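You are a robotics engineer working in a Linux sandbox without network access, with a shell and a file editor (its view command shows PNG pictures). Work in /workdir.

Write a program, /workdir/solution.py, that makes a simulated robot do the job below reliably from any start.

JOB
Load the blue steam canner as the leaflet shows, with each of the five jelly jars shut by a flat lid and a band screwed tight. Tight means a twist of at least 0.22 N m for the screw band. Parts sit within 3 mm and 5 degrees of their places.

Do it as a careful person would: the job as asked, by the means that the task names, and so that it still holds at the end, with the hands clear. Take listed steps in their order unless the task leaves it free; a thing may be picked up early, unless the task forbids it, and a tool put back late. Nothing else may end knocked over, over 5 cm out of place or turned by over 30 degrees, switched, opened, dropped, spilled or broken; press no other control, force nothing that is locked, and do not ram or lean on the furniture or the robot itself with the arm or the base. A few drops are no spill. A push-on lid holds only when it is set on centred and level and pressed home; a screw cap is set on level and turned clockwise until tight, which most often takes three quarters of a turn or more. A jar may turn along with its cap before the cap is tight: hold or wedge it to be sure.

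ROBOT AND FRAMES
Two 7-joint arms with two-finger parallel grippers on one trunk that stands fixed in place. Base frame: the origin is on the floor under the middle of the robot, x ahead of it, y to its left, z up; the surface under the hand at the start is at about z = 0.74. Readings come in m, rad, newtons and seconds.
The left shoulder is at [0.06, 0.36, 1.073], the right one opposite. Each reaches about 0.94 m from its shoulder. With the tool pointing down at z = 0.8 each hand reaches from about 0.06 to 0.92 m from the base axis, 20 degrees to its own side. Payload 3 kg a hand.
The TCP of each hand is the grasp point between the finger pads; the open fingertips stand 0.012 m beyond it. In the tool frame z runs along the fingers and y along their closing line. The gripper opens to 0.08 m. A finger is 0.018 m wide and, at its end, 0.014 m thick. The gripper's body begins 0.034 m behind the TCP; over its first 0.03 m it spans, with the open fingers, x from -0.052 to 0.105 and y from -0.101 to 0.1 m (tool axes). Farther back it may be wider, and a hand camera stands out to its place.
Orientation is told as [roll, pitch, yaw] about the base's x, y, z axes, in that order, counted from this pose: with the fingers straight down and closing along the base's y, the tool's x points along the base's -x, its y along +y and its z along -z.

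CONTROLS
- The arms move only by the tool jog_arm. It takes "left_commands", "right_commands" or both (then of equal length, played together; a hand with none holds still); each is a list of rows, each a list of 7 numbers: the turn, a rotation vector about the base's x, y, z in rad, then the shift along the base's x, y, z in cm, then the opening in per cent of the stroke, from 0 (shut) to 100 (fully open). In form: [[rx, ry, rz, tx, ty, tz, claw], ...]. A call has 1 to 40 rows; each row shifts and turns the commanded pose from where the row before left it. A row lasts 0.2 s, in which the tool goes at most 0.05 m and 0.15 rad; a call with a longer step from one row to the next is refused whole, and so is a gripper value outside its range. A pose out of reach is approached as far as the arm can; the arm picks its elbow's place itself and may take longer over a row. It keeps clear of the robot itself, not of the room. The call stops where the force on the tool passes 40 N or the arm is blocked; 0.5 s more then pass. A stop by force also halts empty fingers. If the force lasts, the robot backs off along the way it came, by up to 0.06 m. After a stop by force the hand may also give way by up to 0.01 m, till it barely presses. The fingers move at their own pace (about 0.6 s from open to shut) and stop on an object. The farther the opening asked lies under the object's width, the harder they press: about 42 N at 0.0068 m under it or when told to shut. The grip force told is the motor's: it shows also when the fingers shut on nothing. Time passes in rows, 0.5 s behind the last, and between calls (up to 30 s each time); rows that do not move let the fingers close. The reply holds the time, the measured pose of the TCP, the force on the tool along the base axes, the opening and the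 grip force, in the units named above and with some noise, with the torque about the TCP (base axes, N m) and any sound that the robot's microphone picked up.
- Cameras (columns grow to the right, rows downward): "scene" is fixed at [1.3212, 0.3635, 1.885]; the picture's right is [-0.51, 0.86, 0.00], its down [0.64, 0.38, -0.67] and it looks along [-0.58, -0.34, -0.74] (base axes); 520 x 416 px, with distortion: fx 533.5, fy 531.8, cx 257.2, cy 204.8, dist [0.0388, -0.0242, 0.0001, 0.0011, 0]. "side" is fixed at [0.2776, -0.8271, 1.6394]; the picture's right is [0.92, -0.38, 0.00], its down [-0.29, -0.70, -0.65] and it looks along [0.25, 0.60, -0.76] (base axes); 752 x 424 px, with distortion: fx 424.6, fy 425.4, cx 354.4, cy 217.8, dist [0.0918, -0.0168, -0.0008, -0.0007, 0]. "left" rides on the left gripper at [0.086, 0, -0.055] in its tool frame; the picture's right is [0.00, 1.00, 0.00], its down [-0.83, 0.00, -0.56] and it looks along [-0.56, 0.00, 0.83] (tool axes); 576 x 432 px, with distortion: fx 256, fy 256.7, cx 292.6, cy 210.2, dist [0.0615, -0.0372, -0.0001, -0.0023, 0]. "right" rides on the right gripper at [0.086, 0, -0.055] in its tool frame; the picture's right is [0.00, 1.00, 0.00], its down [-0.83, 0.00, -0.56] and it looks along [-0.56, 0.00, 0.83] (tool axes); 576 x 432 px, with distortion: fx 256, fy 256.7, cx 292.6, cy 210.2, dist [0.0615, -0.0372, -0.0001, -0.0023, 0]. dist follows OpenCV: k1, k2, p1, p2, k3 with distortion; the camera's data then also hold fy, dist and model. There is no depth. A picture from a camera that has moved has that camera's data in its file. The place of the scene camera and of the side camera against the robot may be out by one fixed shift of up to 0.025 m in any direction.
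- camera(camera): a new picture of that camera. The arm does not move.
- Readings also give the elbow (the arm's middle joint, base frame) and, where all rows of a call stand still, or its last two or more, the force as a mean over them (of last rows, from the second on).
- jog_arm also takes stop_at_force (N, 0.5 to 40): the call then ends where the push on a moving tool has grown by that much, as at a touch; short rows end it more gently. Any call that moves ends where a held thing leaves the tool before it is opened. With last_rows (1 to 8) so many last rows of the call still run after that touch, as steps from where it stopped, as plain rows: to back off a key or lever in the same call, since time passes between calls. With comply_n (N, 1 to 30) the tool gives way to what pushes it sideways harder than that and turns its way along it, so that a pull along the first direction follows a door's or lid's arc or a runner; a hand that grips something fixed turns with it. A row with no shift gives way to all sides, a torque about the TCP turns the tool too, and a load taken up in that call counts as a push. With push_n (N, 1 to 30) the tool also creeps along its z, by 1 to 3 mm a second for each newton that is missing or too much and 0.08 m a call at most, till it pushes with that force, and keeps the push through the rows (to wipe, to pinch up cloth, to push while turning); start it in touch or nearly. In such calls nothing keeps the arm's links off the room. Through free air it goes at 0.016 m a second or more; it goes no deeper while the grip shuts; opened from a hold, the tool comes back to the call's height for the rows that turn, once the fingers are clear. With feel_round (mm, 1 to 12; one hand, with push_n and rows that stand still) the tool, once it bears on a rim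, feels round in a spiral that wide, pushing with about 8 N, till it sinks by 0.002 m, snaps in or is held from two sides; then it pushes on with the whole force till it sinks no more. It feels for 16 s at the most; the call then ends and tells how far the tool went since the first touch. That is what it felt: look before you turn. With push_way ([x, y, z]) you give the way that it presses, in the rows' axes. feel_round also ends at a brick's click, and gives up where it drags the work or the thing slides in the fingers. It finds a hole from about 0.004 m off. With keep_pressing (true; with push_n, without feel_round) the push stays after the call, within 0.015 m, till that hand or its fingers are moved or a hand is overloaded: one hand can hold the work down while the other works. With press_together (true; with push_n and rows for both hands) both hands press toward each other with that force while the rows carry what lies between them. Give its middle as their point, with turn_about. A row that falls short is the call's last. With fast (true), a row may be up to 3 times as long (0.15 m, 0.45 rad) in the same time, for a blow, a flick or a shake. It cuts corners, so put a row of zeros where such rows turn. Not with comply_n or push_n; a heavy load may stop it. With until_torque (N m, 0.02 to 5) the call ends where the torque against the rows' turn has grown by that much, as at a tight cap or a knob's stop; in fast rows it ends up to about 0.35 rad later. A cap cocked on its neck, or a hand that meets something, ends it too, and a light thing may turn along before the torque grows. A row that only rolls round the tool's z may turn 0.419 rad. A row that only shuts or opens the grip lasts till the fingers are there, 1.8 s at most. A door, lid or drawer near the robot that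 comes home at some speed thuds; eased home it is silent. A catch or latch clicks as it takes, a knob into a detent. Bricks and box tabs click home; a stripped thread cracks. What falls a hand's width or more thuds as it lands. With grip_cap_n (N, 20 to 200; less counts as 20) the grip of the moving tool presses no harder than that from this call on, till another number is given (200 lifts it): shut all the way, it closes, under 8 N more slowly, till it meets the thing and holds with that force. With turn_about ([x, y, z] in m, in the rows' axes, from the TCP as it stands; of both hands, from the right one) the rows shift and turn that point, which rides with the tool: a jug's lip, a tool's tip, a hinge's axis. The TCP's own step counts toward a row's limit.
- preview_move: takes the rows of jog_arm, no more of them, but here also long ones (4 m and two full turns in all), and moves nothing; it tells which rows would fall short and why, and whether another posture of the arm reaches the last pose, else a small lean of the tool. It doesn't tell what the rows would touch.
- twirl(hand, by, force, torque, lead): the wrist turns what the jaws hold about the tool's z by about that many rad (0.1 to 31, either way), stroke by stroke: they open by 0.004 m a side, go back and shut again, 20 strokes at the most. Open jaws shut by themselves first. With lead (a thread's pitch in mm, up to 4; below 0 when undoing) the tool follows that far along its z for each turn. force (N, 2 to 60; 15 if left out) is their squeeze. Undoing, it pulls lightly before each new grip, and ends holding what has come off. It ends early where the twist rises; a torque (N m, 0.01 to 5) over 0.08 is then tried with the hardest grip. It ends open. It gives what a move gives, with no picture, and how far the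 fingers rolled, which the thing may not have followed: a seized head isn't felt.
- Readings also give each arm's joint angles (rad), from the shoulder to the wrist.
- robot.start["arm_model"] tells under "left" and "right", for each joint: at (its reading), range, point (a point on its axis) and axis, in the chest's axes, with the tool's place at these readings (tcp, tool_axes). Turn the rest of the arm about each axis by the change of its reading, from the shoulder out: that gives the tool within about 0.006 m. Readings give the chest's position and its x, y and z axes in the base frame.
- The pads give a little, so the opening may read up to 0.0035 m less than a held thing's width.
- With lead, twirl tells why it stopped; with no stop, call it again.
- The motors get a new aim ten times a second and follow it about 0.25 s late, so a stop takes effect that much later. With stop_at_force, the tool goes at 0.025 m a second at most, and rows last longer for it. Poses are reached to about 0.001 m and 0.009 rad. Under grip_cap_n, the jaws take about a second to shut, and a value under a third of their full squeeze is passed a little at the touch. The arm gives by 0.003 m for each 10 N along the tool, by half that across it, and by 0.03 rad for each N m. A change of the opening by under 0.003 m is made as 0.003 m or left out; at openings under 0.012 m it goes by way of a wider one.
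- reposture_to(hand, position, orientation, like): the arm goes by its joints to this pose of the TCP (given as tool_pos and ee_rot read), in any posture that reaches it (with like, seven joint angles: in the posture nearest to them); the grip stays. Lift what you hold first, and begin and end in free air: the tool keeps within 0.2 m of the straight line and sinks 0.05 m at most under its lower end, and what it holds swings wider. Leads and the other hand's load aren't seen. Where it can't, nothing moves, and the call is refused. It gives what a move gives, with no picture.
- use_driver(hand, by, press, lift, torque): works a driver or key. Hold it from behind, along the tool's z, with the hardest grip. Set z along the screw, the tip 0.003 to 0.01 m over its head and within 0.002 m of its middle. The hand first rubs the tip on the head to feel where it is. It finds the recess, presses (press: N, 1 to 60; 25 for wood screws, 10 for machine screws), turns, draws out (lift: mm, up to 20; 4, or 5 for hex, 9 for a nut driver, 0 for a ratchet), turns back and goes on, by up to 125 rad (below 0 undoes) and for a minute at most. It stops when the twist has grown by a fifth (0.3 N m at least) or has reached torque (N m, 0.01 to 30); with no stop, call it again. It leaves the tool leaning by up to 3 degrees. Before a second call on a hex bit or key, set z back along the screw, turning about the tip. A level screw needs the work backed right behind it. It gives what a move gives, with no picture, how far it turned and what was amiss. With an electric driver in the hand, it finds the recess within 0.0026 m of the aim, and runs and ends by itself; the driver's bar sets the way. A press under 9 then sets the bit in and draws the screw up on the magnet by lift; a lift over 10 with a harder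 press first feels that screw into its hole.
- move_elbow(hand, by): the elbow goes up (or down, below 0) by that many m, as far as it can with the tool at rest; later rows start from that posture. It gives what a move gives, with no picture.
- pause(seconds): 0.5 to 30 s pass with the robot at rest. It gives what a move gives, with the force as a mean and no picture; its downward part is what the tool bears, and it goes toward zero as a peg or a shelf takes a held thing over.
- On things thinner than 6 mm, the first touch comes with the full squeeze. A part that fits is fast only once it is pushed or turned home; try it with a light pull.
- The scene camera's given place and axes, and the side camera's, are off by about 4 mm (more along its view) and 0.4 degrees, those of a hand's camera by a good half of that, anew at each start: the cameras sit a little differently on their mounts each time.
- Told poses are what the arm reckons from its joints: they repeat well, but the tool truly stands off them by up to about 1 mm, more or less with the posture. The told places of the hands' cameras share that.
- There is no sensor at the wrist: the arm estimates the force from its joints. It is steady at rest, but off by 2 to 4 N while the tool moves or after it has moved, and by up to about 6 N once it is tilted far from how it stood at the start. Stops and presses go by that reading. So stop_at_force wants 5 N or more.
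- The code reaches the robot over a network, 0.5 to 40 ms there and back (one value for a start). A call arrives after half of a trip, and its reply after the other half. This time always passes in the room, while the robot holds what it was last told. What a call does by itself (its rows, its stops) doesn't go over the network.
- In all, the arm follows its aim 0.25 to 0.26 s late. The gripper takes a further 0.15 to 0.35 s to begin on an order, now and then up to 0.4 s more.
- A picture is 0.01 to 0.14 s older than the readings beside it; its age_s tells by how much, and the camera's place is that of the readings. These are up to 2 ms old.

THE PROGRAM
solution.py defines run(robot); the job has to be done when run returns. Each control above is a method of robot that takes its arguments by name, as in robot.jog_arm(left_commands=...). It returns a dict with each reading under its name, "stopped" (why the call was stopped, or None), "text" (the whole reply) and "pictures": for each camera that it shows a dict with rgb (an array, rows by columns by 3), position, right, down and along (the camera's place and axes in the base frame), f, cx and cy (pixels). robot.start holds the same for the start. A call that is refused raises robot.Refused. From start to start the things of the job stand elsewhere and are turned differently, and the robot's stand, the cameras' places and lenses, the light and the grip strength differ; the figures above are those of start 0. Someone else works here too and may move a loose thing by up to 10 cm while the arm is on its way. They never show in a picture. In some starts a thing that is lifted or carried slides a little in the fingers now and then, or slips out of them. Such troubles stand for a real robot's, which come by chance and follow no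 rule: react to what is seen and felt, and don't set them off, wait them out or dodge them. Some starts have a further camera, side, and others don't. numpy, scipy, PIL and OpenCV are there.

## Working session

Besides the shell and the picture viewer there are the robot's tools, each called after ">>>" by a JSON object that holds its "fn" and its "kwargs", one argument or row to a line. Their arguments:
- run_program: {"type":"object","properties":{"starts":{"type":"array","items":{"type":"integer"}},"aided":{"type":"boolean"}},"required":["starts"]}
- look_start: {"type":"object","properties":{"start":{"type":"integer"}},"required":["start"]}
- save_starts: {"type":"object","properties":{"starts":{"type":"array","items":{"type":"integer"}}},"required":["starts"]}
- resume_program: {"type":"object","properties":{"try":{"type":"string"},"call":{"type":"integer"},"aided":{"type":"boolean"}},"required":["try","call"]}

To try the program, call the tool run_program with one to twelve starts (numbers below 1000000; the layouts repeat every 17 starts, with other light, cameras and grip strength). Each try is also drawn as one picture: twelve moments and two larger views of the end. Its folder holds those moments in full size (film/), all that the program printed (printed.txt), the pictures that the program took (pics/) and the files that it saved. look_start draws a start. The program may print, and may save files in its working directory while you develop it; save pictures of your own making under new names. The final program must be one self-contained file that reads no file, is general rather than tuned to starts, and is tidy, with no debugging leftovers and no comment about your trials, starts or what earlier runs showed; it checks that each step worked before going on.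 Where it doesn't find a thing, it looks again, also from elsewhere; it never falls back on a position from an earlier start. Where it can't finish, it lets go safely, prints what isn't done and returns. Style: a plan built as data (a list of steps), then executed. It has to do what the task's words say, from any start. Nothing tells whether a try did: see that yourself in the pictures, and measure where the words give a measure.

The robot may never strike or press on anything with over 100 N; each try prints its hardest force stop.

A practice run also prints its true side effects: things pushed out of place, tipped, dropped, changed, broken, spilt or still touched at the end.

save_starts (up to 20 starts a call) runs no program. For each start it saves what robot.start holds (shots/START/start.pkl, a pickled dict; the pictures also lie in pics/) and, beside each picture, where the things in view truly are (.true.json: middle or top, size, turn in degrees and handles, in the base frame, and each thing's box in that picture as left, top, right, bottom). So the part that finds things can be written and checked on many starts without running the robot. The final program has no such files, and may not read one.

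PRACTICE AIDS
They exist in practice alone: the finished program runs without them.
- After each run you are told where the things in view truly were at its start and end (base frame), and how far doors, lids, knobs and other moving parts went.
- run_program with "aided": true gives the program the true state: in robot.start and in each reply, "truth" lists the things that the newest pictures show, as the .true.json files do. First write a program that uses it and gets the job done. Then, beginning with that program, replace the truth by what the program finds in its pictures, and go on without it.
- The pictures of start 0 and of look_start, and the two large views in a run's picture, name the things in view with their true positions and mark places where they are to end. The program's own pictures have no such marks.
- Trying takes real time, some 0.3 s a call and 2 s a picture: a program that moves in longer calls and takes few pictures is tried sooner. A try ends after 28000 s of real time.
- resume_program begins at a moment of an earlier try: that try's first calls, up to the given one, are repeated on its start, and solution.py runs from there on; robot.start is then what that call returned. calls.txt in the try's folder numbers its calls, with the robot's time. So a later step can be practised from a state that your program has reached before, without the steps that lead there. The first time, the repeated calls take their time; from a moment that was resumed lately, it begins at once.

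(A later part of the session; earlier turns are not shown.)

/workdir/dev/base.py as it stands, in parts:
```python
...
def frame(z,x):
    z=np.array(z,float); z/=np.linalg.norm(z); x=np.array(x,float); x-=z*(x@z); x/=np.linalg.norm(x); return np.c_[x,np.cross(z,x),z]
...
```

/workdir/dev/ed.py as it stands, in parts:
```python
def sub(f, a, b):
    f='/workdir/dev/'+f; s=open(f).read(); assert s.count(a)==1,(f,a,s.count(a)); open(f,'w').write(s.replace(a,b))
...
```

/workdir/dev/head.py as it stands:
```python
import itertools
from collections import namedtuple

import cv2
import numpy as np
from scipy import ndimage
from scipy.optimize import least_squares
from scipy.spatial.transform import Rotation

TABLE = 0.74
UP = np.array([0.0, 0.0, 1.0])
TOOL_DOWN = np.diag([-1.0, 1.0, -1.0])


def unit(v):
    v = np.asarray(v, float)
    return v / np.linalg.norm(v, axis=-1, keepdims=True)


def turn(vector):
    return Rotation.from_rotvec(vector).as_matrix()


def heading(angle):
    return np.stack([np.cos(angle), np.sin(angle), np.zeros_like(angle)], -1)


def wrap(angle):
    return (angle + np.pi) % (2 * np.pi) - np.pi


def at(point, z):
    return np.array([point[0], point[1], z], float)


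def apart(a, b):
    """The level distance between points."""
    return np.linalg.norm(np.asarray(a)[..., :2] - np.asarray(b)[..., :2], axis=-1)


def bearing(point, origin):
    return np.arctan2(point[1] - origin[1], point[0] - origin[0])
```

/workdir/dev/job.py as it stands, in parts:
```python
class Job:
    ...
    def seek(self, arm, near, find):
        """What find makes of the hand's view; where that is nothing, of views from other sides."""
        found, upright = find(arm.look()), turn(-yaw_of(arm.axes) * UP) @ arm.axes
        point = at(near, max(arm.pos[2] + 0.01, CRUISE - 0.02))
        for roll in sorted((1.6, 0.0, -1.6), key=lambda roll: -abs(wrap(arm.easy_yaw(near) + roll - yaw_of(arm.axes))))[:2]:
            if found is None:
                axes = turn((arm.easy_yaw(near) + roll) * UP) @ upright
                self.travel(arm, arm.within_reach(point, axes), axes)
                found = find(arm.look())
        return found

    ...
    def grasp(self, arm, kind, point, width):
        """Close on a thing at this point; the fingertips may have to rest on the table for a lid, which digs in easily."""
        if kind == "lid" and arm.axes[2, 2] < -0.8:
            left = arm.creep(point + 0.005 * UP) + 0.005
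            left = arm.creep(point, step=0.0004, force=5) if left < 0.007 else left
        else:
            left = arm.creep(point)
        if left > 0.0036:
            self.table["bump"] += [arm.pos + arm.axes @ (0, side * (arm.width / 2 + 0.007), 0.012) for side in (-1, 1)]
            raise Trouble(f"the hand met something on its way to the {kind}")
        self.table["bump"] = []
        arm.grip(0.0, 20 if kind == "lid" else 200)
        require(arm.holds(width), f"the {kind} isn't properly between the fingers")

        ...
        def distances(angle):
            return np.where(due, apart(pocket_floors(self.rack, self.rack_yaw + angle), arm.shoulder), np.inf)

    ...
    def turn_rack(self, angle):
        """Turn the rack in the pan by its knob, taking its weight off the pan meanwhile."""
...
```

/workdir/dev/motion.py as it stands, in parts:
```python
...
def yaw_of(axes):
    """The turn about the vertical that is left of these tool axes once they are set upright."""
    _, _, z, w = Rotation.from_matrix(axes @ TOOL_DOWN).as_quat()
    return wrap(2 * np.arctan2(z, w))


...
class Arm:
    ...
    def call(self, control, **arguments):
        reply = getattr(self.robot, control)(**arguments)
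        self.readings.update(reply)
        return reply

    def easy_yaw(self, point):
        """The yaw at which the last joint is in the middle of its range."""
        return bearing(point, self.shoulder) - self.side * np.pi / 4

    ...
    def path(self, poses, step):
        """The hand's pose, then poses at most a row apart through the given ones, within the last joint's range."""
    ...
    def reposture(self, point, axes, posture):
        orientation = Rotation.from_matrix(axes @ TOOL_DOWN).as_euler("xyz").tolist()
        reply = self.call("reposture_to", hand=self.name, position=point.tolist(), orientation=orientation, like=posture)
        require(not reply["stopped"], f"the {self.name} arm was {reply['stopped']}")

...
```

```bash
cd /workdir/dev; sed -n 371,719p job.py
```

```text
        return (middle - arm.pos) @ arm.axes, axis @ arm.axes

    def hand_over(self, giver, kind, middle, axis, lean, depth, width):
        """Pass a thing to the other hand, which takes it from its top, depth short of its middle and leaning by lean.

        Its middle and axis are given in the giver's axes and returned in the taker's.
        """
        taker = self.other(giver)
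        crossed = np.pi / 2 if kind in ("lid", "band") else 0.0
        self.face_off(giver, middle, (np.pi + lean + np.arctan2(axis[0], axis[2])) / 2, crossed)
        middle, axis = self.gauge(giver, kind, middle, axis)
        middle, axis, facing = giver.pos + giver.axes @ middle, giver.axes @ axis, taker.axes
        taker.align(middle - (depth + 0.027) * facing[:, 2], facing)
        self.grasp(taker, kind, middle - depth * facing[:, 2], width)
        giver.grip(0.064)
        giver.hold = None
        self.set_aside(taker, kind, depth + (PARTS[kind].grip - depth if kind in PARTS else STEM_TIP), lean)
        giver.move(giver.pos - 0.05 * giver.axes[:, 2], step=0.01)
        return taker, (middle - taker.pos) @ taker.axes, axis @ taker.axes

    def put_right(self, arm, kind, near):
        """Whether there is a part near this point; if so, take it so that it is put back upright on a free spot."""
        found = self.inspect(arm, kind, near)
        if not found:
            return False
        (middle, axis), part, half = found, PARTS[kind], BODIES[kind].half
        self.table[kind] = [foot for foot in self.table[kind] if apart(foot, middle) > 0.03]
        depth, flat = part.grip - half, abs(axis[2]) > 0.6
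        point = middle + depth * axis * (np.sign(axis[2]) if flat else -1.0 * (kind == "jar"))
        point[2] = max(point[2], TABLE + part.grip) if flat else point[2]
        axes = self.grip_across(arm, point, axis, part.opening, lambda own: 300 * own[0] ** 2 if flat else 1 + own[0])
        self.take(arm, kind, point, axes, part.width)
        middle, axis = (middle - arm.hold.origin) @ axes, axis @ axes
        if axis[2] > 0.6 or kind == "jar" and axis[0] < -0.6:
            self.hand_over(arm, kind, middle, axis, 0.0, depth, part.width)
        else:
            tipped = 0.45 * np.sign(-axis[0]) * (kind == "band" and not flat)
            self.set_aside(arm, kind, part.grip if flat else part.width / 2, tipped)
        return True

    # The rack

    def load_rack(self):
        arm, part = self.right, PARTS["rack"]
        if self.rack is None:
            arm = self.arm_for(self.loose("rack")[0], arm)
            self.move_pan(self.sight_round(arm, "pan", self.pan))
            seat = at(self.pan, part.seat)
            self.lower(arm, seat, self.fetch(arm, "rack", seat), 0.06, 0.034)
            self.release(arm, part.opening, 0.07)
            self.rack, self.missing["rack"] = seat, 0
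        self.rack = self.sight(arm, "rack", self.rack)

    def centre_rack(self):
        """Shift the rack back to the pan's middle where the work has moved it."""
        for _ in range(3):
            foot = self.sight_round(self.arm_for(self.rack, self.right), "knob", self.rack, 0.007)
            self.rack, self.jars = foot, self.jars + foot - self.rack
            if apart(self.rack, self.pan) < 0.0013:
                return
            self.turn_rack(0.0)

    def serve(self, arm, state, reach):
        """The next pocket in this state; the rack is turned first if none of them is within the reach."""
        due = np.array([one == state for one in self.pockets])

        def distances(angle):
            return np.where(due, apart(pocket_floors(self.rack, self.rack_yaw + angle), arm.shoulder), np.inf)

        if distances(0).min() > reach:
            self.turn_rack(max(np.radians(np.arange(-180, 180, 4)), key=lambda angle: (
                (distances(angle) < reach - 0.004).sum() - 0.1 * abs(angle) - 20 * max(reach - 0.004, distances(angle).min()))))
        return int(np.argmax(np.where(distances(0) <= max(reach, distances(0).min()), distances(0), 0)))

    def turn_rack(self, angle):
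        """Turn the rack in the pan by its knob, taking its weight off the pan meanwhile."""
        arm, part = self.arm_for(self.rack, self.right), PARTS["rack"]
        count = int(abs(angle) / 1.05) + 1
        for stroke in [angle / count] * count:
            point, yaws, options = self.rack + (part.grip + 0.002) * UP, np.radians(np.arange(-180, 180, 6)), []
            for lean in np.linspace(-0.24, 0.24, 9):
                free = arm.stretch(point, attitude(yaws + stroke, lean)) < 0.704
                free &= abs(wrap(yaws - arm.easy_yaw(point)) + stroke) < 2.55
                costs = np.where(free, self.awkwardness(arm, point, yaws, lean, 0.030), np.inf)
                options.append((costs.min(), yaws[costs.argmin()], lean))
            cost, yaw, lean = min(options)
            require(np.isfinite(cost), "the hand has no room at the rack's knob")
            foot = self.approach(arm, "knob", self.rack, attitude(yaw, lean), 0.030)
            self.grasp(arm, "knob", at(foot, point[2]), part.width)
            start, way = arm.pos, at(self.pan - arm.pos, 0).clip(-0.004, 0.004)
            poses = [(start + share * way + 0.0045 * UP, attitude(yaw + share * stroke, lean))
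                     for share in np.linspace(0, 1, 16)]
            arm.follow(poses + [(start + way, poses[-1][1])], step=0.0015)
            self.release(arm, 0.030, 0.08)
            self.rack, self.jars = at(start + way, part.seat), self.jars + at(start + way - self.rack, 0)
            self.follow_rack(arm.look(), np.linspace(0, 1.1 * stroke, 45))

    def follow_rack(self, view, angles):
        """Note by which of these angles the rack has turned, going by the jars in it."""
        play, turns = level_grid(np.zeros(3), 0.004, 0.001).reshape(-1, 1, 3), turn(np.outer(angles, UP))
        fits = []
        for foot, state in zip(self.jars, self.pockets):
            if state != "empty":
                kind, z = TOPS[state]
                feet = at(self.rack, z) + turns @ at(foot - self.rack, 0) + play
                fits.append(circle_fit(view, kind, feet.reshape(-1, 3)).reshape(-1, len(angles)))
        fits = ndimage.gaussian_filter1d(np.max(fits, 1).mean(0), 1.0)
        require(fits.max() > 0.18, "the jars in the rack aren't clear")
        self.rack_yaw += angles[fits.argmax()]
        self.jars = self.rack + (self.jars - self.rack) @ turns[fits.argmax()].T

    # Jars, lids and bands

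    def sight_pocket(self, view, pocket):
        yaw, dots, holes = match_holes(view, self.rack, self.rack_yaw + np.radians(np.arange(-9, 10, 1.5)))
        own = holes // 7 == pocket
        if own.sum() < 3 and len(holes) < 10:
            return None
        errors = dots - rack_holes(self.rack, yaw)[holes]
        self.rack_yaw = yaw
        return pocket_floors(self.rack, yaw)[pocket] + np.median(errors[own] if own.sum() >= 3 else errors, 0)

    def got_there(self, arm, kind, seat):
        """Whether a try that went wrong has left the part on its seat all the same."""
        if not self.second_try:
            return False
        self.park(self.other(arm))
        return any(locate(self.look_at(arm, seat, roll, CRUISE), kind, seat, 0.006) is not None for roll in (1, -1))

    def load_jar(self):
        arm = self.left
        pocket = self.serve(arm, "empty", 0.835)
        seat = pocket_floors(self.rack, self.rack_yaw)[pocket]
        if not self.got_there(arm, "jar", seat):
            axes = self.fetch(arm, "jar", seat)
            seat = self.lower(arm, seat, axes, 0.1, 0.012, lambda view: self.sight_pocket(view, pocket))
            self.release(arm, PARTS["jar"].opening)
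        self.jars[pocket] = self.sight(arm, "jar", seat)
        require(apart(self.jars[pocket], seat) < 0.004, "the jar isn't in its pocket")
        self.pockets[pocket] = "jar"
        self.missing["jar"] -= 1

    def sight_top(self, view, kind, pocket, z):
        foot = locate(view, kind, at(self.jars[pocket], PARTS[kind].seat), 0.01)
        if foot is None:
            return None
        self.jars[pocket] = at(foot, PARTS["jar"].seat)
        return at(foot, z)

    def load_lid(self):
        """Bring a lid over a jar until the fingertips all but touch the rim, and let it sink on."""
        arm, part = self.right, PARTS["lid"]
        pocket = self.serve(arm, "jar", 0.785)
        rim = at(self.jars[pocket], JAR_RIM + 0.0008)
        if not self.got_there(arm, "lid", at(rim, part.seat)):
            axes = self.fetch(arm, "lid", rim)
            rim = self.lower(arm, rim, axes, 0.04, 0.0, lambda view: self.sight_top(view, "jar", pocket, rim[2]))
            self.release(arm, part.opening, 0.04)
        self.centre_lid(arm, at(rim, part.seat))
        self.pockets[pocket] = "lid"
        self.missing["lid"] -= 1

    def centre_lid(self, arm, seat):
        """Check that a lid lies squarely on its jar; if not, push it there by closing the fingers round the neck."""
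        point = seat + 0.008 * UP
        for _ in range(3):
            foot = self.sight(arm, "lid", seat)
            if apart(foot, seat) < 0.0025:
                return
            yaws = (bearing(foot, seat) + np.radians([[-90], [90]]) + np.linspace(-0.5, 0.5, 7)).ravel()
            axes = attitude(yaws[self.awkwardness(arm, point, yaws, 0.0, 0.06).argmin()])
            arm.opening = 0.05 + 2 * min(apart(foot, seat), 0.007)
            self.travel(arm, point + 0.02 * UP, axes)
            self.grasp(arm, "lid", point, 0.046)
            self.release(arm, 0.056, 0.045)
        require(apart(self.sight(arm, "lid", seat), seat) < 0.003, "the lid lies askew")

    def wound_back(self, arm, seat):
        """The hand's attitude at a band with the wrist wound far back and the fingers clear of the next jars."""
        yaws = arm.easy_yaw(seat) + np.arange(1.7, 2.45, 0.1)
        return attitude(yaws[self.awkwardness(arm, seat + PARTS["band"].grip * UP, yaws, 0.0, 0.058).argmin()])

    def load_band(self):
        """Set a band on a jar; the hand stays on it for screwing."""
        arm, part = self.right, PARTS["band"]
        pocket = self.serve(arm, "lid", 0.785)
        seat = at(self.jars[pocket], part.seat)
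        if not self.got_there(arm, "band", seat):
            self.fetch(arm, "band", seat)
            axes = self.wound_back(arm, seat)
            self.lower(arm, seat, axes, 0.05, 0.007, lambda view: self.sight_top(view, "lid", pocket, part.seat))
        self.pockets[pocket] = "band"
        self.missing["band"] -= 1

    def screw_down(self):
        """Turn the loose band down its jar's thread, as far as it goes while the jar is free to turn along."""
        arm, part, pocket = self.right, PARTS["band"], self.pockets.index("band")
        seat = at(self.jars[pocket], part.seat)
        axes, drop = (arm.axes, arm.hold.drop) if arm.hold else (self.wound_back(arm, seat), part.grip)
        if not arm.hold:
            self.park(self.left)
            self.grasp(arm, "band", self.approach(arm, "band", seat, axes, 0.058) + drop * UP, part.width)
        arm.hold, rows = None, int((wrap(yaw_of(axes) - arm.easy_yaw(seat)) + 2.3) / 0.14)
        for stroke in range(4):
            if stroke > 1 and arm.pos[2] < seat[2] + drop - 0.004:
                break
            if stroke:
                point = arm.pos
                arm.grip(0.058)
                arm.follow([(point + 0.016 * UP, arm.axes), (point + 0.016 * UP, axes)], step=0.008)
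                self.grasp(arm, "band", point, part.width)
            arm.jog([arm.row(-0.14 * UP)] * rows, push_n=9, until_torque=0.4)
        self.pockets[pocket] = "screwed"
        self.release(arm, 0.058, 0.03)

    def tighten(self):
        """Lift a jar by its band, hold it with the other hand, twist the band tight and set the jar back."""
        if "band" in self.pockets:
            self.screw_down()
        arm, helper, part, pocket = self.right, self.left, PARTS["band"], self.pockets.index("screwed")
        station, back = np.array([self.pan[0] - 0.17, 0.0, 0.93]), np.array([0.0, 1.0, 0.0])
        level, across = attitude(-np.pi / 2, 1.56), attitude(np.pi / 2)
        seat = at(self.jars[pocket], PARTS["jar"].seat)
        self.park(helper)
        _, axes, _ = self.choose(arm, [seat + 0.063 * UP], seat + 0.063 * UP, 0.058, 0.0)
        foot = self.approach(arm, "shut jar", seat, axes, 0.060)
        self.grasp(arm, "band", foot + 0.063 * UP, part.width)
        arm.hold = Hold("shut jar", arm.pos[2] - seat[2], arm.pos, axes)
        arm.move(arm.pos + 0.02 * UP, axes, step=0.008)
        self.travel(arm, station + 0.037 * UP, across)
        require(arm.holds(part.width), "the jar slipped out")
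        helper.opening = 0.075
        helper.reach_in(station + 0.07 * back, level)
        helper.align(station + 0.04 * back, level)
        self.pockets[pocket] = "band"  # should the band have come up alone
        self.grasp(helper, "jar", station, PARTS["jar"].width)
        self.pockets[pocket] = "screwed"
        tight = self.twist(arm, station + 0.037 * UP)
        helper.grip(0.075)
        self.park(helper)
        self.lower(arm, seat, axes, 0.1, 0.012, lambda view: self.sight_pocket(view, pocket))
        self.release(arm, 0.058)
        self.jars[pocket] = self.sight(arm, "shut jar", seat)
        require(tight, "the band doesn't get tight")
        self.pockets[pocket] = "tight"

    def twist_felt(self, count):
        """The twist that each hand reads, as a mean over some readings."""
        readings = [self.right.call("pause", seconds=0.5) for _ in range(count)]
        return np.mean([(one["right_torque"][2], -one["left_torque"][2]) for one in readings], 0)

    def twist(self, arm, point):
        """Turn the band clockwise, stroke by stroke; tells whether it has resisted well over the twist asked for."""

        def grip_anew(yaw):
            """Returns what the hands read while there is no twist between them."""
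            arm.grip(0.059)
            arm.jog(arm.rows([(point, attitude(yaw + 0.05)), (point, attitude(yaw))], 0.01) + [arm.row()] * 2)
            idle = self.twist_felt(5)
            arm.grip(0.0)
            return idle

        felt = []
        for step in range(150):
            if step % 25 == 0:
                idle = grip_anew(np.pi / 2 + 0.6)
            arm.jog([arm.row(-0.025 * UP, -0.000012 * UP)] * 2)
            felt.append(np.mean(self.twist_felt(3) - idle))
            tight = max(felt) > 0.5 or sum(twist > 0.32 for twist in felt) >= 3
            if tight:
                break
        grip_anew(np.pi / 2)
        return tight

    # The dome and the thermometer

    def load_dome(self):
        arm, part = self.left, PARTS["dome"]
        self.park(self.right)
        if self.dome is None:
            self.move_pan(self.sight_round(arm, "pan", self.pan), 0.005)
            seat = at(self.pan, part.seat)
            self.lower(arm, seat, self.fetch(arm, "dome", seat), 0.07, 0.012)
            self.release(arm, part.opening)
            self.dome, self.missing["dome"] = seat, 0
        self.dome = self.sight(arm, "dome", self.dome)

    def spot_meter(self):
        """The arm to take the thermometer with, its dial's middle and the way that the dial faces."""
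        self.survey()
        for point in self.find_glints()[:6]:
            arm = self.arm_for(point, self.right)
            found = self.inspect(arm, "thermometer", point)
            if found:
                self.table["meter"] = []
                return arm, *found
        raise Trouble("the thermometer isn't in view")

    def over_knob(self, arm, lean):
        """How awkward it is for the hand to reach the dome's knob with this lean, and the best yaw for it."""
        costs = self.awkwardness(arm, self.dome + (KNOB_TOP + 0.009) * UP, YAWS, lean, 0.052, spare=0.0)
        return costs.min(), YAWS[costs.argmin()]

    def take_by_stem(self, arm, dial, face):
        """Take the thermometer that lies on its face and pass it to the other hand."""
        point = dial - 0.03 * face
        _, axes, _ = self.choose(arm, [point], point, 0.023, 0.63)
        self.take(arm, "thermometer", point, axes, 2 * STEM_RADIUS)
        lean = min(np.arange(0, -0.65, -0.05), key=lambda lean: self.over_knob(self.other(arm), lean)[0])
        return self.hand_over(arm, "thermometer", (dial - point) @ axes, face @ axes, lean, 0.003, 2 * DIAL_RADIUS)

    def take_by_rim(self, arm, dial, face):
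        """Take the thermometer so that the hand fits over the knob; where it can't, move it to a free spot first."""
        axes = self.grip_across(arm, dial, face, 0.056, lambda own: min(99, self.over_knob(arm, upright_lean(own))[0]))
        point = dial - 0.003 * axes[:, 2]
        self.take(arm, "thermometer", point, axes, 2 * DIAL_RADIUS)
        if not np.isfinite(self.over_knob(arm, upright_lean(face @ axes))[0]):
            self.set_aside(arm, "thermometer", point[2] - TABLE, np.arcsin(-axes[2, 0]))
            raise Trouble("the thermometer lay too closely hemmed in and is moved")
        self.face_off(arm, (dial - point) @ axes, 1.3)
        return arm, (dial - point) @ axes, face @ axes

    def load_meter(self):
        arm, dial, face = self.spot_meter()
        arm, dial, face = (self.take_by_stem if face[2] < -0.5 else self.take_by_rim)(arm, dial, face)
        dial, face = self.gauge(arm, "thermometer", dial, face)
        self.park(self.other(arm))
        self.insert_meter(arm, dial, face)

    def insert_meter(self, arm, dial, face):
        lean = upright_lean(face)
        cost, yaw = self.over_knob(arm, lean)
        require(np.isfinite(cost), "the hand has no room at the dome's knob")
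        axes = attitude(yaw, lean)
        axes = turn(np.cross(axes @ face, UP)) @ axes
        home = (KNOB_TOP + DIAL_HALF) * UP - axes @ dial
        viewing = attitude(yaw, max(lean, -0.2))
        self.park(arm)
        self.travel(arm, arm.within_reach(self.dome + home + 0.1 * UP, viewing), viewing)
        self.dome = self.sight(arm, "dome", self.dome)
        point = self.dome + home
        self.travel(arm, arm.within_reach(point + 0.07 * UP, axes), axes)
        arm.align(point + (STEM_TIP + 0.003) * UP, axes)
        arm.creep(point - 0.002 * UP, step=0.003, force=6)
        if arm.pos[2] - point[2] > 0.01:
            arm.jog([arm.row()] * 3, push_n=8, feel_round=5, push_way=[0, 0, -1])
        require(arm.pos[2] - point[2] < 0.01 and arm.width > 0.03, "the stem doesn't go into the knob")
        self.release(arm, 0.052)
        require(apart(self.sight(arm, "dial", self.dome), self.dome) < 0.005, "the thermometer isn't in the knob")
```

```bash
cd /workdir/dev; cat view.py find.py
```

```text
def sample(image, uv):
    """The image's values between its pixels; zero outside it."""
    flat = uv.reshape(-1, 2)
    padded = np.zeros((len(flat) // 1024 * 1024 + 1024, 2), np.float32)
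    padded[:len(flat)] = flat
    values = cv2.remap(image, padded.reshape(-1, 1024, 2), None, cv2.INTER_LINEAR)
    return values.reshape(-1, *image.shape[2:])[:len(flat)].reshape(uv.shape[:-1] + image.shape[2:])


class Camera:
    """What is learnt of a hand's camera: its true place on the mount and how it shows the table's wood."""

    def __init__(self):
        self.mount = np.zeros(6)
        self.wood = None


class View:
    """A picture of a hand's camera, with its colours and edges and without the hand itself."""

    def __init__(self, picture, camera, tcp, tool, opening):
        self.picture, self.tcp, self.tool = picture, tcp, tool
        self.focal = np.array([picture["f"], picture.get("fy", picture["f"])])
        self.middle = np.array([picture["cx"], picture["cy"]])
        self.distortion = np.array(picture.get("dist", np.zeros(5)), float)
        self.remount(camera.mount)
        self.free = self.mask_hand(opening)
        rgb = cv2.GaussianBlur(picture["rgb"].astype(np.float32), (0, 0), 0.7)

        slope = cv2.Scharr(rgb, -1, 1, 0) + 1j * cv2.Scharr(rgb, -1, 0, 1)
        twice, power = (slope ** 2).sum(2), (abs(slope) ** 2).sum(2)
        twice *= self.free / (cv2.dilate(power, np.ones((5, 5))) + 12 * np.percentile(power, 40) + 2e4)
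        self.edges = np.dstack([twice.real, twice.imag, self.free]).astype(np.float32)

        tones = np.log(rgb + 8) @ np.float32([[1, 0, -1], [0.5, -1, 0.5], [1 / 3] * 3]).T
        if camera.wood is None:
            woody = (tones[..., 0] > 0.2) & (abs(tones[..., 1]) < 0.08) & (rgb.max(2) < 250) & (self.free > 0)
            camera.wood = np.median(tones[woody], 0)
        warm, pink, self.light = np.moveaxis(tones - camera.wood, -1, 0)
        jelly, glare = pink + 0.1 * warm > 0.05, rgb[..., :2].min(2) > 235
        wood = (abs(warm) < 0.2) & (abs(pink) < 0.06)
        spot = cv2.morphologyEx(self.light, cv2.MORPH_BLACKHAT, np.ones((9, 9))) > 0.15
        colours = {
            "wood": wood,
            "jelly": jelly,
            "blue": warm < -0.55,
            "gold": (pink < -0.045) & (warm > -0.2) | glare,
            "metal": (warm > -0.65) & (warm < -0.2) & ~jelly,
            "black": (self.light < -0.15) & (warm < -0.05) & ~jelly,
            "spot": cv2.dilate(np.uint8(spot & (cv2.blur(np.float32(wood), (15, 15)) > 0.7)), np.ones((3, 3))),
        }
        self.colours = {name: mask * self.free for name, mask in colours.items()}

    def remount(self, mount):
        """Correct the camera's told place by a shift and a turn in its own axes."""
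        told = Rotation.from_matrix([self.picture[key] for key in ("right", "down", "along")]).as_matrix()
        self.origin = self.picture["position"] + mount[:3] @ told
        self.axes = turn(mount[3:]) @ told

    def mask_hand(self, opening):
        mask = np.ones(self.picture["rgb"].shape[:2], np.uint8)
        for side, ends in itertools.product((-1, 1), zip(FINGER, FINGER[1:])):
            corners = [(x, side * (opening / 2 + y), z) for z, *ys in ends for y in ys for x in (-0.011, 0.011)]
            outline = self.pixels(self.tcp + corners @ self.tool.T).astype(np.int32)
            cv2.fillConvexPoly(mask, cv2.convexHull(outline), 0)
        mask[-25:] = 0
        return cv2.erode(mask, np.ones((5, 5)), borderValue=0).astype(np.float32)

    def pixels(self, points):
        x, y, z = np.tensordot(self.axes, points - self.origin, (1, -1))
        x, y = x / np.maximum(z, 1e-3), y / np.maximum(z, 1e-3)
        k1, k2, p1, p2, k3 = self.distortion
        r2 = np.minimum(x * x + y * y, 2.3)
        radial = 1 + r2 * (k1 + r2 * (k2 + r2 * k3)) + 2 * np.clip(p1 * y + p2 * x, -0.1, 0.1)
        return np.stack([x * radial + p2 * r2, y * radial + p1 * r2], -1) * self.focal + self.middle

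    def ground(self, uv, z):
        """Where the rays of these pixels meet the level z."""
        flat = cv2.undistortPoints(((uv - self.middle) / self.focal).reshape(-1, 1, 2), np.eye(3), self.distortion)
        rays = np.c_[flat[:, 0], np.ones(len(flat))] @ self.axes
        return self.origin + rays * (z - self.origin[2]) / rays[:, 2:]

    def read(self, image, points):
        return sample(image, self.pixels(points))

    def follow(self, curves):
        """For each point of the curves: how well an edge runs along it (-1 to 1) and whether it is in view."""
        uv = self.pixels(curves)
        way = np.gradient(uv[..., 0] + 1j * uv[..., 1], axis=-1) ** 2
        found = sample(self.edges, uv)
        return -(found[..., 0] * way.real + found[..., 1] * way.imag) / (abs(way) + 1e-9), found[..., 2]

def level_grid(centre, half, cell):
    """Points on a level rectangle round the centre; half is its half size, or those along x and y."""
    steps = [np.arange(-size, size + cell / 2, cell) for size in np.broadcast_to(half, 2)]
    return centre + np.stack(np.meshgrid(*steps, [0.0], indexing="ij"), -1)[:, :, 0]


def ring(radius, height, count=48):
    return radius * heading(np.arange(count) * 2 * np.pi / count) + height * UP


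def climb(score, start, steps, halvings=4):
    """The best place near the start, by a pattern search; score rates many places at once."""
    moves = np.array(list(itertools.product(*[(0, -step, step) if step else (0,) for step in steps])))
    for _ in range(12 * halvings):
        scores = score(start + moves)
        best = np.argmax(scores)
        start = start + moves[best]
        if best == 0:
            moves, halvings = moves / 2, halvings - 1
            if not halvings:
                break
    return scores[best], start


def edge_fit(view, curves):
    """How well the picture's edges follow each set of curves, as far as they are in view."""
    along, seen = view.follow(curves)
    return along.sum((-2, -1)) / np.maximum(seen.sum((-2, -1)), 0.75 * np.prod(seen.shape[-2:]))


def circle_fit(view, kind, feet):
    circles = np.array([ring(*circle) for circle in LOOKS[kind].circles])
    parts = np.array_split(feet, 1 + len(feet) // 2000)
    return np.concatenate([edge_fit(view, part[:, None, None] + circles) for part in parts])


def on_circle(view, image, grid, radius, height):
    """The image's mean on a level circle round each point of the grid."""
    steps = int(radius / (grid[1, 0, 0] - grid[0, 0, 0]))
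    circle = cv2.circle(np.zeros((2 * steps + 1,) * 2, np.float32), (steps, steps), steps, 1)
    return cv2.filter2D(view.read(image, grid + height * UP), -1, circle / circle.sum())


def summits(grid, scores, least, spacing):
    """The local best points of the grid, best first."""
    size = int(2 * spacing / (grid[1, 0, 0] - grid[0, 0, 0]))
    tops = (scores == ndimage.maximum_filter(scores, size)) & (scores > least)
    found = []
    for index in np.argsort(-scores[tops]):
        if all(apart(grid[tops][index], other) > spacing for _, other in found):
            found.append((scores[tops][index], grid[tops][index]))
    return found


def search(views, kind, centre, half):
    """Things of a kind that stand on the centre's level, roughly, as (fit, foot) and best first."""
    look, grid, least = LOOKS[kind], level_grid(centre, half, 0.002), 0.25 if kind == "pan" else 0.5
    seen = np.array([on_circle(view, view.free, grid, *look.probe) for view in views])
    coloured = np.array([on_circle(view, view.colours[look.colour], grid, *look.probe) for view in views])
    likely = ndimage.maximum_filter(coloured.sum(0) > least * np.maximum(seen.sum(0), 1.0), 3)
    fits = np.zeros(seen.shape)
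    for view, fit, colour in zip(views, fits, coloured):
        worth = likely & (ndimage.maximum_filter(colour, 3) > 0.8 * least)
        fit[worth] = circle_fit(view, kind, grid[worth])
    fits = ndimage.maximum_filter(fits, (1, 5, 5)) * 0.7 + ndimage.uniform_filter(fits, (1, 3, 3)) * 0.3
    return summits(grid, (fits * seen).sum(0) / (seen.sum(0) + 0.5), 0.1, 0.04)


def search_patches(views, colour, centre, half):
    """Small patches of a colour on the wood that show in two views or more, as (score, point) and best first."""
    grid, scores = level_grid(centre, half, 0.002), []
    for view in views:
        core, around, wood = (on_circle(view, view.colours[name], grid, radius, 0.016)
                              for name, radius in ((colour, 0.008), (colour, 0.034), ("wood", 0.04)))
        scores.append(cv2.GaussianBlur((core - around).clip(0) * np.sqrt(wood.clip(0)), (0, 0), 2))
    return summits(grid, np.sqrt(np.sort(scores, 0)[-2:].prod(0)), 0.1, 0.04)


def body_fit(view, kind, middles, axes, colour=0.0):
    """How well things with these middles and axes explain the picture's edges and, by a weight, its colours."""
    body, middles, axes = BODIES[kind], middles[:, None], np.broadcast_to(axes, middles.shape)[:, None]
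    towards = unit(view.origin - middles)
    facing = (towards * axes).sum(-1)
    across = unit(np.cross(axes, towards))
    x, y, _ = ring(1, 0, 40).T
    circle = x[:, None] * np.cross(across, axes) + y[:, None] * across
    along = np.linspace(*body.wall[1:], 20)[:, None]
    wall = np.r_[along, along[::-1]] * axes + body.wall[0] * np.repeat([1, -1], 20)[:, None] * across
    curves = [radius * circle + level * axes for radius, level, _ in body.rims] + [wall]
    shown = [1.0 * ((facing * level > 0) | (x > 1 - 2 * share)) for _, level, share in body.rims]
    hidden = np.linalg.norm(np.cross(wall + DIAL_HALF * axes, towards), axis=-1) < DIAL_RADIUS * facing
    shown.append(min(1.0, np.ptp(along) / 0.035) * ~(hidden & (kind == "thermometer")))
    fits = (view.follow(middles[:, None] + np.stack(curves, 1))[0] * np.stack(shown, 1)).sum((1, 2)) / 120
    for radius, level, name in body.patches if colour else ():
        share = view.read(view.colours[name], middles + radius * circle + level * axes).mean(1)
        fits += colour * share * (facing[:, 0] * level >= 0)
    return fits


def refine_body(views, kind, middle, axis, resting=False):
    """The fit, middle and axis of the thing near this pose; resting keeps its lowest point on the table."""
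    body, first = BODIES[kind], unit(np.cross(axis, [0.6, 0.7, 0.4]))
    tips = np.array([first, np.cross(axis, first)]) / 0.03
    corners = np.array([rim[:2] for rim in body.rims] + [body.wall[:2]])

    def unpack(poses):
        axes = unit(axis + poses[:, 3:] @ tips)
        lowest = TABLE + (corners @ [apart(axes, UP), -axes[:, 2]]).max(0)
        return np.c_[poses[:, :2], lowest if resting else np.maximum(lowest, poses[:, 2])], axes

    fit, pose = climb(lambda poses: np.mean([body_fit(view, kind, *unpack(poses)) for view in views], 0),
                      np.r_[middle, 0, 0], [0.002, 0.002, 0 if resting else 0.002, 0.002, 0.002])
    return fit, *(part[0] for part in unpack(pose[None]))


def find_body(views, kind, near):
    """The fit, middle and axis of a thing near a point, tried in each way that it can rest."""

    def fit_of(middles, axis):
        return np.mean([body_fit(view, kind, middles, axis, colour=0.2) for view in views], 0)

    tries = []
    for tilt, height in BODIES[kind].rests:
        middles = level_grid(at(near, TABLE + height), 0.03, 0.002).reshape(-1, 3)
        for way in np.linspace(0, 2 * np.pi, int(1 + 22 * np.sin(tilt)), endpoint=False):
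            axis = np.sin(tilt) * heading(way) + np.cos(tilt) * UP
            fits = fit_of(middles, axis)
            tries.append((fits.max(), middles[fits.argmax()], axis))
    tries.sort(key=lambda one: -one[0])
    poses = [refine_body(views, kind, middle, sign * axis, resting=kind == "thermometer")
             for _, middle, axis in tries[:6] for sign in (1, -1)]
    return max(poses, key=lambda pose: fit_of(pose[1][None], pose[2]))


def upturned(view, kind, foot):
    """Whether a lid or a band that lies on this foot's level looks the wrong way up."""
    if kind not in ("lid", "band"):
        return False
    middles = level_grid(foot + BODIES[kind].half * UP, 0.002, 0.0005).reshape(-1, 3)
    return body_fit(view, kind, middles, -UP, 0.3).max() > body_fit(view, kind, middles, UP, 0.3).max()


def locate(view, kind, near, half):
    """The foot of the thing that stands within half of a point and on its level, or None."""
    look, feet = LOOKS[kind], level_grid(near, half, 0.001).reshape(-1, 3)
    best = feet[np.argsort(-circle_fit(view, kind, feet))[:3]]
    fit, foot = max((climb(lambda some: circle_fit(view, kind, some), foot, [0.0005, 0.0005, 0]) for foot in best),
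                    key=lambda one: one[0])
    probe = foot + ring(*look.probe)
    coloured = view.read(view.colours[look.colour], probe).sum() >= look.share * view.read(view.free, probe).sum()
    return foot if fit > look.fit and coloured and not upturned(view, kind, foot) else None


def slide_of(view, kind, foot):
    """How far a held thing hangs below this foot; zero unless the picture clearly tells otherwise."""
    slides = np.arange(-0.003, 0.014, 0.0002)
    fits = circle_fit(view, kind, foot - np.outer(slides, UP))
    return slides[fits.argmax()] if fits.max() > fits[abs(slides) < 0.0015].max() + 0.04 else 0.0


def dark_dots(view, centre, half):
    """The middles of the small spots on the centre's level that are darker than all round them."""
    cell = 0.0006
    points = level_grid(centre, half, cell)
    light = cv2.GaussianBlur(view.read(view.light, points), (0, 0), 1.5)
    around = np.rint(ring(8, 0, 12)[:, :2]).astype(int)
    contrast = np.min([np.roll(light, step, (0, 1)) for step in around], 0) - light
    depth = cv2.GaussianBlur(light, (0, 0), 5) - cv2.GaussianBlur(light, (0, 0), 1.5)
    peaks = (depth == ndimage.maximum_filter(depth, 9)) & (contrast > 0.15)
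    i, j = np.nonzero(peaks & ndimage.binary_erosion(view.read(view.free, points) > 0.99, iterations=8))
    dots = points[i, j]
    for axis, (a, b) in enumerate([(depth[i - 1, j], depth[i + 1, j]), (depth[i, j - 1], depth[i, j + 1])]):
        dots[:, axis] += cell * (b - a) / (4 * depth[i, j] - 2 * a - 2 * b + 1e-9)
    return dots


def pocket_floors(foot, yaw):
    return foot + POCKET_RADIUS * heading(yaw + np.radians(np.arange(0, 360, 72))) + PLATE * UP


def rack_holes(foot, yaw):
    """The rack's steam holes: seven in each of the five pockets."""
    rosette = np.r_[[[0, 0, 0]], HOLE_RADIUS * heading(yaw + np.radians(np.arange(18, 378, 60)))]
    return (pocket_floors(foot, yaw)[:, None] + rosette).reshape(-1, 3)


def match_holes(view, foot, yaws, scales=(1.0,)):
    """Steam holes in view of a rack near this foot: its best yaw, the holes' places and their numbers."""
    dots = dark_dots(view, foot + PLATE * UP, 0.1)
    best = (0.0, yaws[0], dots[:0], np.zeros(0, int))
    for yaw, scale in itertools.product(yaws, scales):
        gaps = dots[:, None] - foot - (rack_holes(foot, yaw) - foot) * (scale, scale, 1)
        for shift in gaps[np.linalg.norm(gaps, axis=2) < 0.009][::2]:
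            misses = apart(gaps, shift)
            score, near = np.exp(-(misses.min(1) / 0.0015) ** 2).sum(), misses.min(1) < 0.0025
            if score > best[0]:
                best = (score, yaw, dots[near], misses.argmin(1)[near])
    return best[1:]


def calibrate(views, foot):
    """From several views of the rack: the camera's place on its mount and the rack's foot and yaw, or None."""
    yaws, scales = np.radians(np.arange(0, 360, 2)), np.linspace(0.955, 1.045, 5)
    feet = [locate(view, "rack", foot, 0.02) for view in views]
    matches = [match_holes(view, foot if own is None else own, yaws, scales) for view, own in zip(views, feet)]
    seen = [(view, view.pixels(dots), holes) for view, (_, dots, holes) in zip(views, matches) if len(holes) >= 9]
    if len(seen) < 2:
        return None

    def misses(guess):
        places = rack_holes(at(guess[6:], foot[2]), guess[8])
        for view in views:
            view.remount(guess[:6])
        errors = [(view.pixels(places[holes]) - uv).ravel() for view, uv, holes in seen]
        return np.concatenate(errors + [guess[:3] / 0.006, guess[3:6] / 0.008])

    yaw = max(matches, key=lambda one: len(one[2]))[0]
    fit = least_squares(misses, np.r_[np.zeros(6), foot[:2], yaw], loss="soft_l1", f_scale=0.7, x_scale=0.001)
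    return (fit.x[:6], at(fit.x[6:], foot[2]), fit.x[8]) if np.percentile(abs(fit.fun), 80) < 1.0 else None
```

```bash
cd /workdir/dev; cp job.py job_v6.py; cp motion.py motion_v6.py; cat ed.py; awk 'length>120 {print FILENAME": "FNR": "length}' head.py consts.py view.py find.py motion.py job.py plan.py; df -h /workdir | tail -1; du -sh /workdir/runs; grep -h -e PRINT -e SOUND /workdir/runs/033_start57/log.txt | head -8 | cut -c1-200
```

```text
def sub(f, a, b):
    f='/workdir/dev/'+f; s=open(f).read(); assert s.count(a)==1,(f,a,s.count(a)); open(f,'w').write(s.replace(a,b))
def cut(f, a, b, new=''):
    f='/workdir/dev/'+f; s=open(f).read(); i=s.index(a); j=s.index(b,i) if b else len(s); open(f,'w').write(s[:i]+new+s[j:])
motion.py: 142: 121
job.py: 114: 124
job.py: 233: 123
job.py: 442: 128
/dev/vda        252G  5.3G   76G   7% /
3.7G	/workdir/runs
 477.0 PRINT #268 lid 2 on its jar: the right arm was stopped in row 18 (right hand): the held thing left the tool; the commanded pose is now the measured one 
1099.5 PRINT #622 band 3 tight: the right arm was stopped in row 3 (right hand): the held thing left the tool; the commanded pose is now the measured one 
1156.0 PRINT #650 band 3 tight: the band isn't where it was 
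1214.3 PRINT #678 band 3 tight: the band isn't where it was 
1272.3 PRINT #706 band 3 tight: the band isn't where it was 
1330.2 PRINT #734 band 3 tight: the band isn't where it was 
1388.4 PRINT #762 band 3 tight: the band isn't where it was 
1448.2 PRINT #791 band 3 tight: the band isn't where it was 
```

```bash
cd /workdir/runs; grep -H -e "slipped out" */log.txt | grep -v -e '^037' | cut -c1-140 | awk -F: '!seen[$1]++' | head -40
```

```text
012_start0/log.txt: 298.5 PRINT #134 jar 1 into the rack: the jar slipped out
```

```bash
cd /workdir/runs; grep -H -e "held thing left" */log.txt | grep PRINT | grep -v -e '^037' | sed -e 's/; the commanded.*//' -e 's/the [a-z]* arm was stopped//' -e 's/  */ /g' | cut -c1-140 | head -50; ../dev/lg 033_start57 612 626 170
```

```text
012_start0/log.txt: 807.6 PRINT #429 lid 3 on its jar: in row 8 (right hand): the held thing left the tool
013_start0/log.txt: 804.5 PRINT #466 band 4 on its jar: in row 7 (right hand): the held thing left the tool
013_start4/log.txt:1114.8 PRINT #652 dome on the pan: in row 3 (left hand): the held thing left the tool
019_start0/log.txt: 886.3 PRINT #510 band 4 tight: in row 4 (right hand): the held thing left the tool
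019_start1/log.txt: 79.8 PRINT #37 rack into the pan: in row 4 (right hand): the held thing left the tool
019_start2/log.txt: 572.7 PRINT #357 band 1 tight: in row 5 (right hand): the held thing left the tool
020_start1/log.txt: 160.8 PRINT #83 jar 2 into the rack: in row 6 (left hand): the held thing left the tool
020_start1/log.txt: 217.2 PRINT #114 jar 2 into the rack: in row 4 (left hand): the held thing left the tool
021_start10/log.txt: 415.8 PRINT #236 lid 3 on its jar: in row 9 (right hand): the held thing left the tool
021_start15/log.txt: 449.2 PRINT #290 band 1 on its jar: in row 8 (right hand): the held thing left the tool
021_start15/log.txt: 561.0 PRINT #345 band 1 tight: in row 4 (right hand): the held thing left the tool
022_start10/log.txt: 571.4 PRINT #317 lid 5 on its jar: in row 2 (right hand): the held thing left the tool
026_start1/log.txt: 283.9 PRINT #106 in row 6 (left hand): the held thing left the tool
033_start55/log.txt: 481.6 PRINT #283 lid 5 on its jar: in row 3 (right hand): the held thing left the tool
033_start57/log.txt: 477.0 PRINT #268 lid 2 on its jar: in row 18 (right hand): the held thing left the tool
033_start57/log.txt:1099.5 PRINT #622 band 3 tight: in row 3 (right hand): the held thing left the tool
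033_start61/log.txt: 314.7 PRINT #185 lid 2 on its jar: in row 17 (right hand): the held thing left the tool
033_start63/log.txt:1516.5 PRINT #834 thermometer into the dome: in row 4 (right hand): the held thing left the tool
033_start63/log.txt:1794.4 PRINT #961 thermometer into the dome: in row 4 (right hand): the held thing left the tool
1088.7 #613 locate shut jar [ 0.8137 -0.1509] moved [1.3 0.3] fit 0.62 err [ 0.7 -0.9] z0.755 tilt 0
1090.1 #615 locate shut jar [ 0.8133 -0.1509] moved [-0.4 0. ] fit 0.71 err [ 0.3 -0.9] z0.755 tilt 0
1096.6 #620 grasp [right band [ 0.8133 -0.1509 0.818 ] 0.0500] -> at [ 0.8134 -0.1511 0.8182] w 0.0503 true [0.778, -0.041] z0.803 yaw 140 tilt 0
1099.5 #622 right {} [ 0.8135 -0.1515 0.95 ] yaw 0.11 F [ 0.1 -0.3 0.8] T [ 0.05 0.02 -0.09] w 0.0000 stopped in row 3 (right hand): the held thing left the tool; the com
1099.5 PRINT #622 band 3 tight: the right arm was stopped in row 3 (right hand): the held thing left the tool; the commanded pose is now the measured one 
```

```bash
cd /workdir/dev; cat > /tmp/e1.py <<'EOF'
import sys; sys.path.insert(0, '/workdir/dev')
from ed import *
sub('head.py', 'import itertools\n', '''"""Loads the steam canner in the leaflet's order: rack, jars, lids, bands screwed tight, dome and thermometer.

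All things are found with the hands' cameras. The plan is a list of steps; each step checks its own result, and one
that goes wrong is tried again after a new look at the table. Lengths are in m and angles in rad, in the base frame.
A thing's foot is the middle of its underside.
"""
import itertools
''')
sub('motion.py', '''        orientation = Rotation.from_matrix(axes @ TOOL_DOWN).as_euler("xyz").tolist()
        reply = self.call("reposture_to", hand=self.name, position=point.tolist(), orientation=orientation, like=posture)
''', '''        """Go to a pose by the joints, into the posture nearest to the given one."""
        angles = Rotation.from_matrix(axes @ TOOL_DOWN).as_euler("xyz").tolist()
        reply = self.call("reposture_to", hand=self.name, position=point.tolist(), orientation=angles, like=posture)
''')
sub('job.py', '''        for roll in sorted((1.6, 0.0, -1.6), key=lambda roll: -abs(wrap(arm.easy_yaw(near) + roll - yaw_of(arm.axes))))[:2]:
            if found is None:
                axes = turn((arm.easy_yaw(near) + roll) * UP) @ upright
''', '''        yaws = arm.easy_yaw(near) + np.array([1.6, 0.0, -1.6])
        for yaw in sorted(yaws, key=lambda yaw: -abs(wrap(yaw - yaw_of(arm.axes))))[:2]:
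            if found is None:
                axes = turn(yaw * UP) @ upright
''')
sub('job.py', '"""Close on a thing at this point; the fingertips may have to rest on the table for a lid, which digs in easily."""',
 '"""Close on a thing at this point. For a lid the fingertips may rest on the table, and the grip is light."""')
sub('job.py', '''        if distances(0).min() > reach:
            self.turn_rack(max(np.radians(np.arange(-180, 180, 4)), key=lambda angle: (
                (distances(angle) < reach - 0.004).sum() - 0.1 * abs(angle) - 20 * max(reach - 0.004, distances(angle).min()))))
''', '''        def merit(angle):
            excess = distances(angle) - (reach - 0.004)
            return (excess < 0).sum() - 0.1 * abs(angle) - 20 * max(0.0, excess.min())

        if distances(0).min() > reach:
            self.turn_rack(max(np.radians(np.arange(-180, 180, 4)), key=merit))
''')
EOF
python3 /tmp/e1.py; awk 'length>120 {print FILENAME": "FNR": "length}' head.py consts.py view.py find.py motion.py job.py plan.py; ./build.sh debug; grep -l -i gimbal /workdir/runs/03*/printed.txt | head -3
```

```text
1501 ../solution.py
/workdir/runs/032_start16/printed.txt
```

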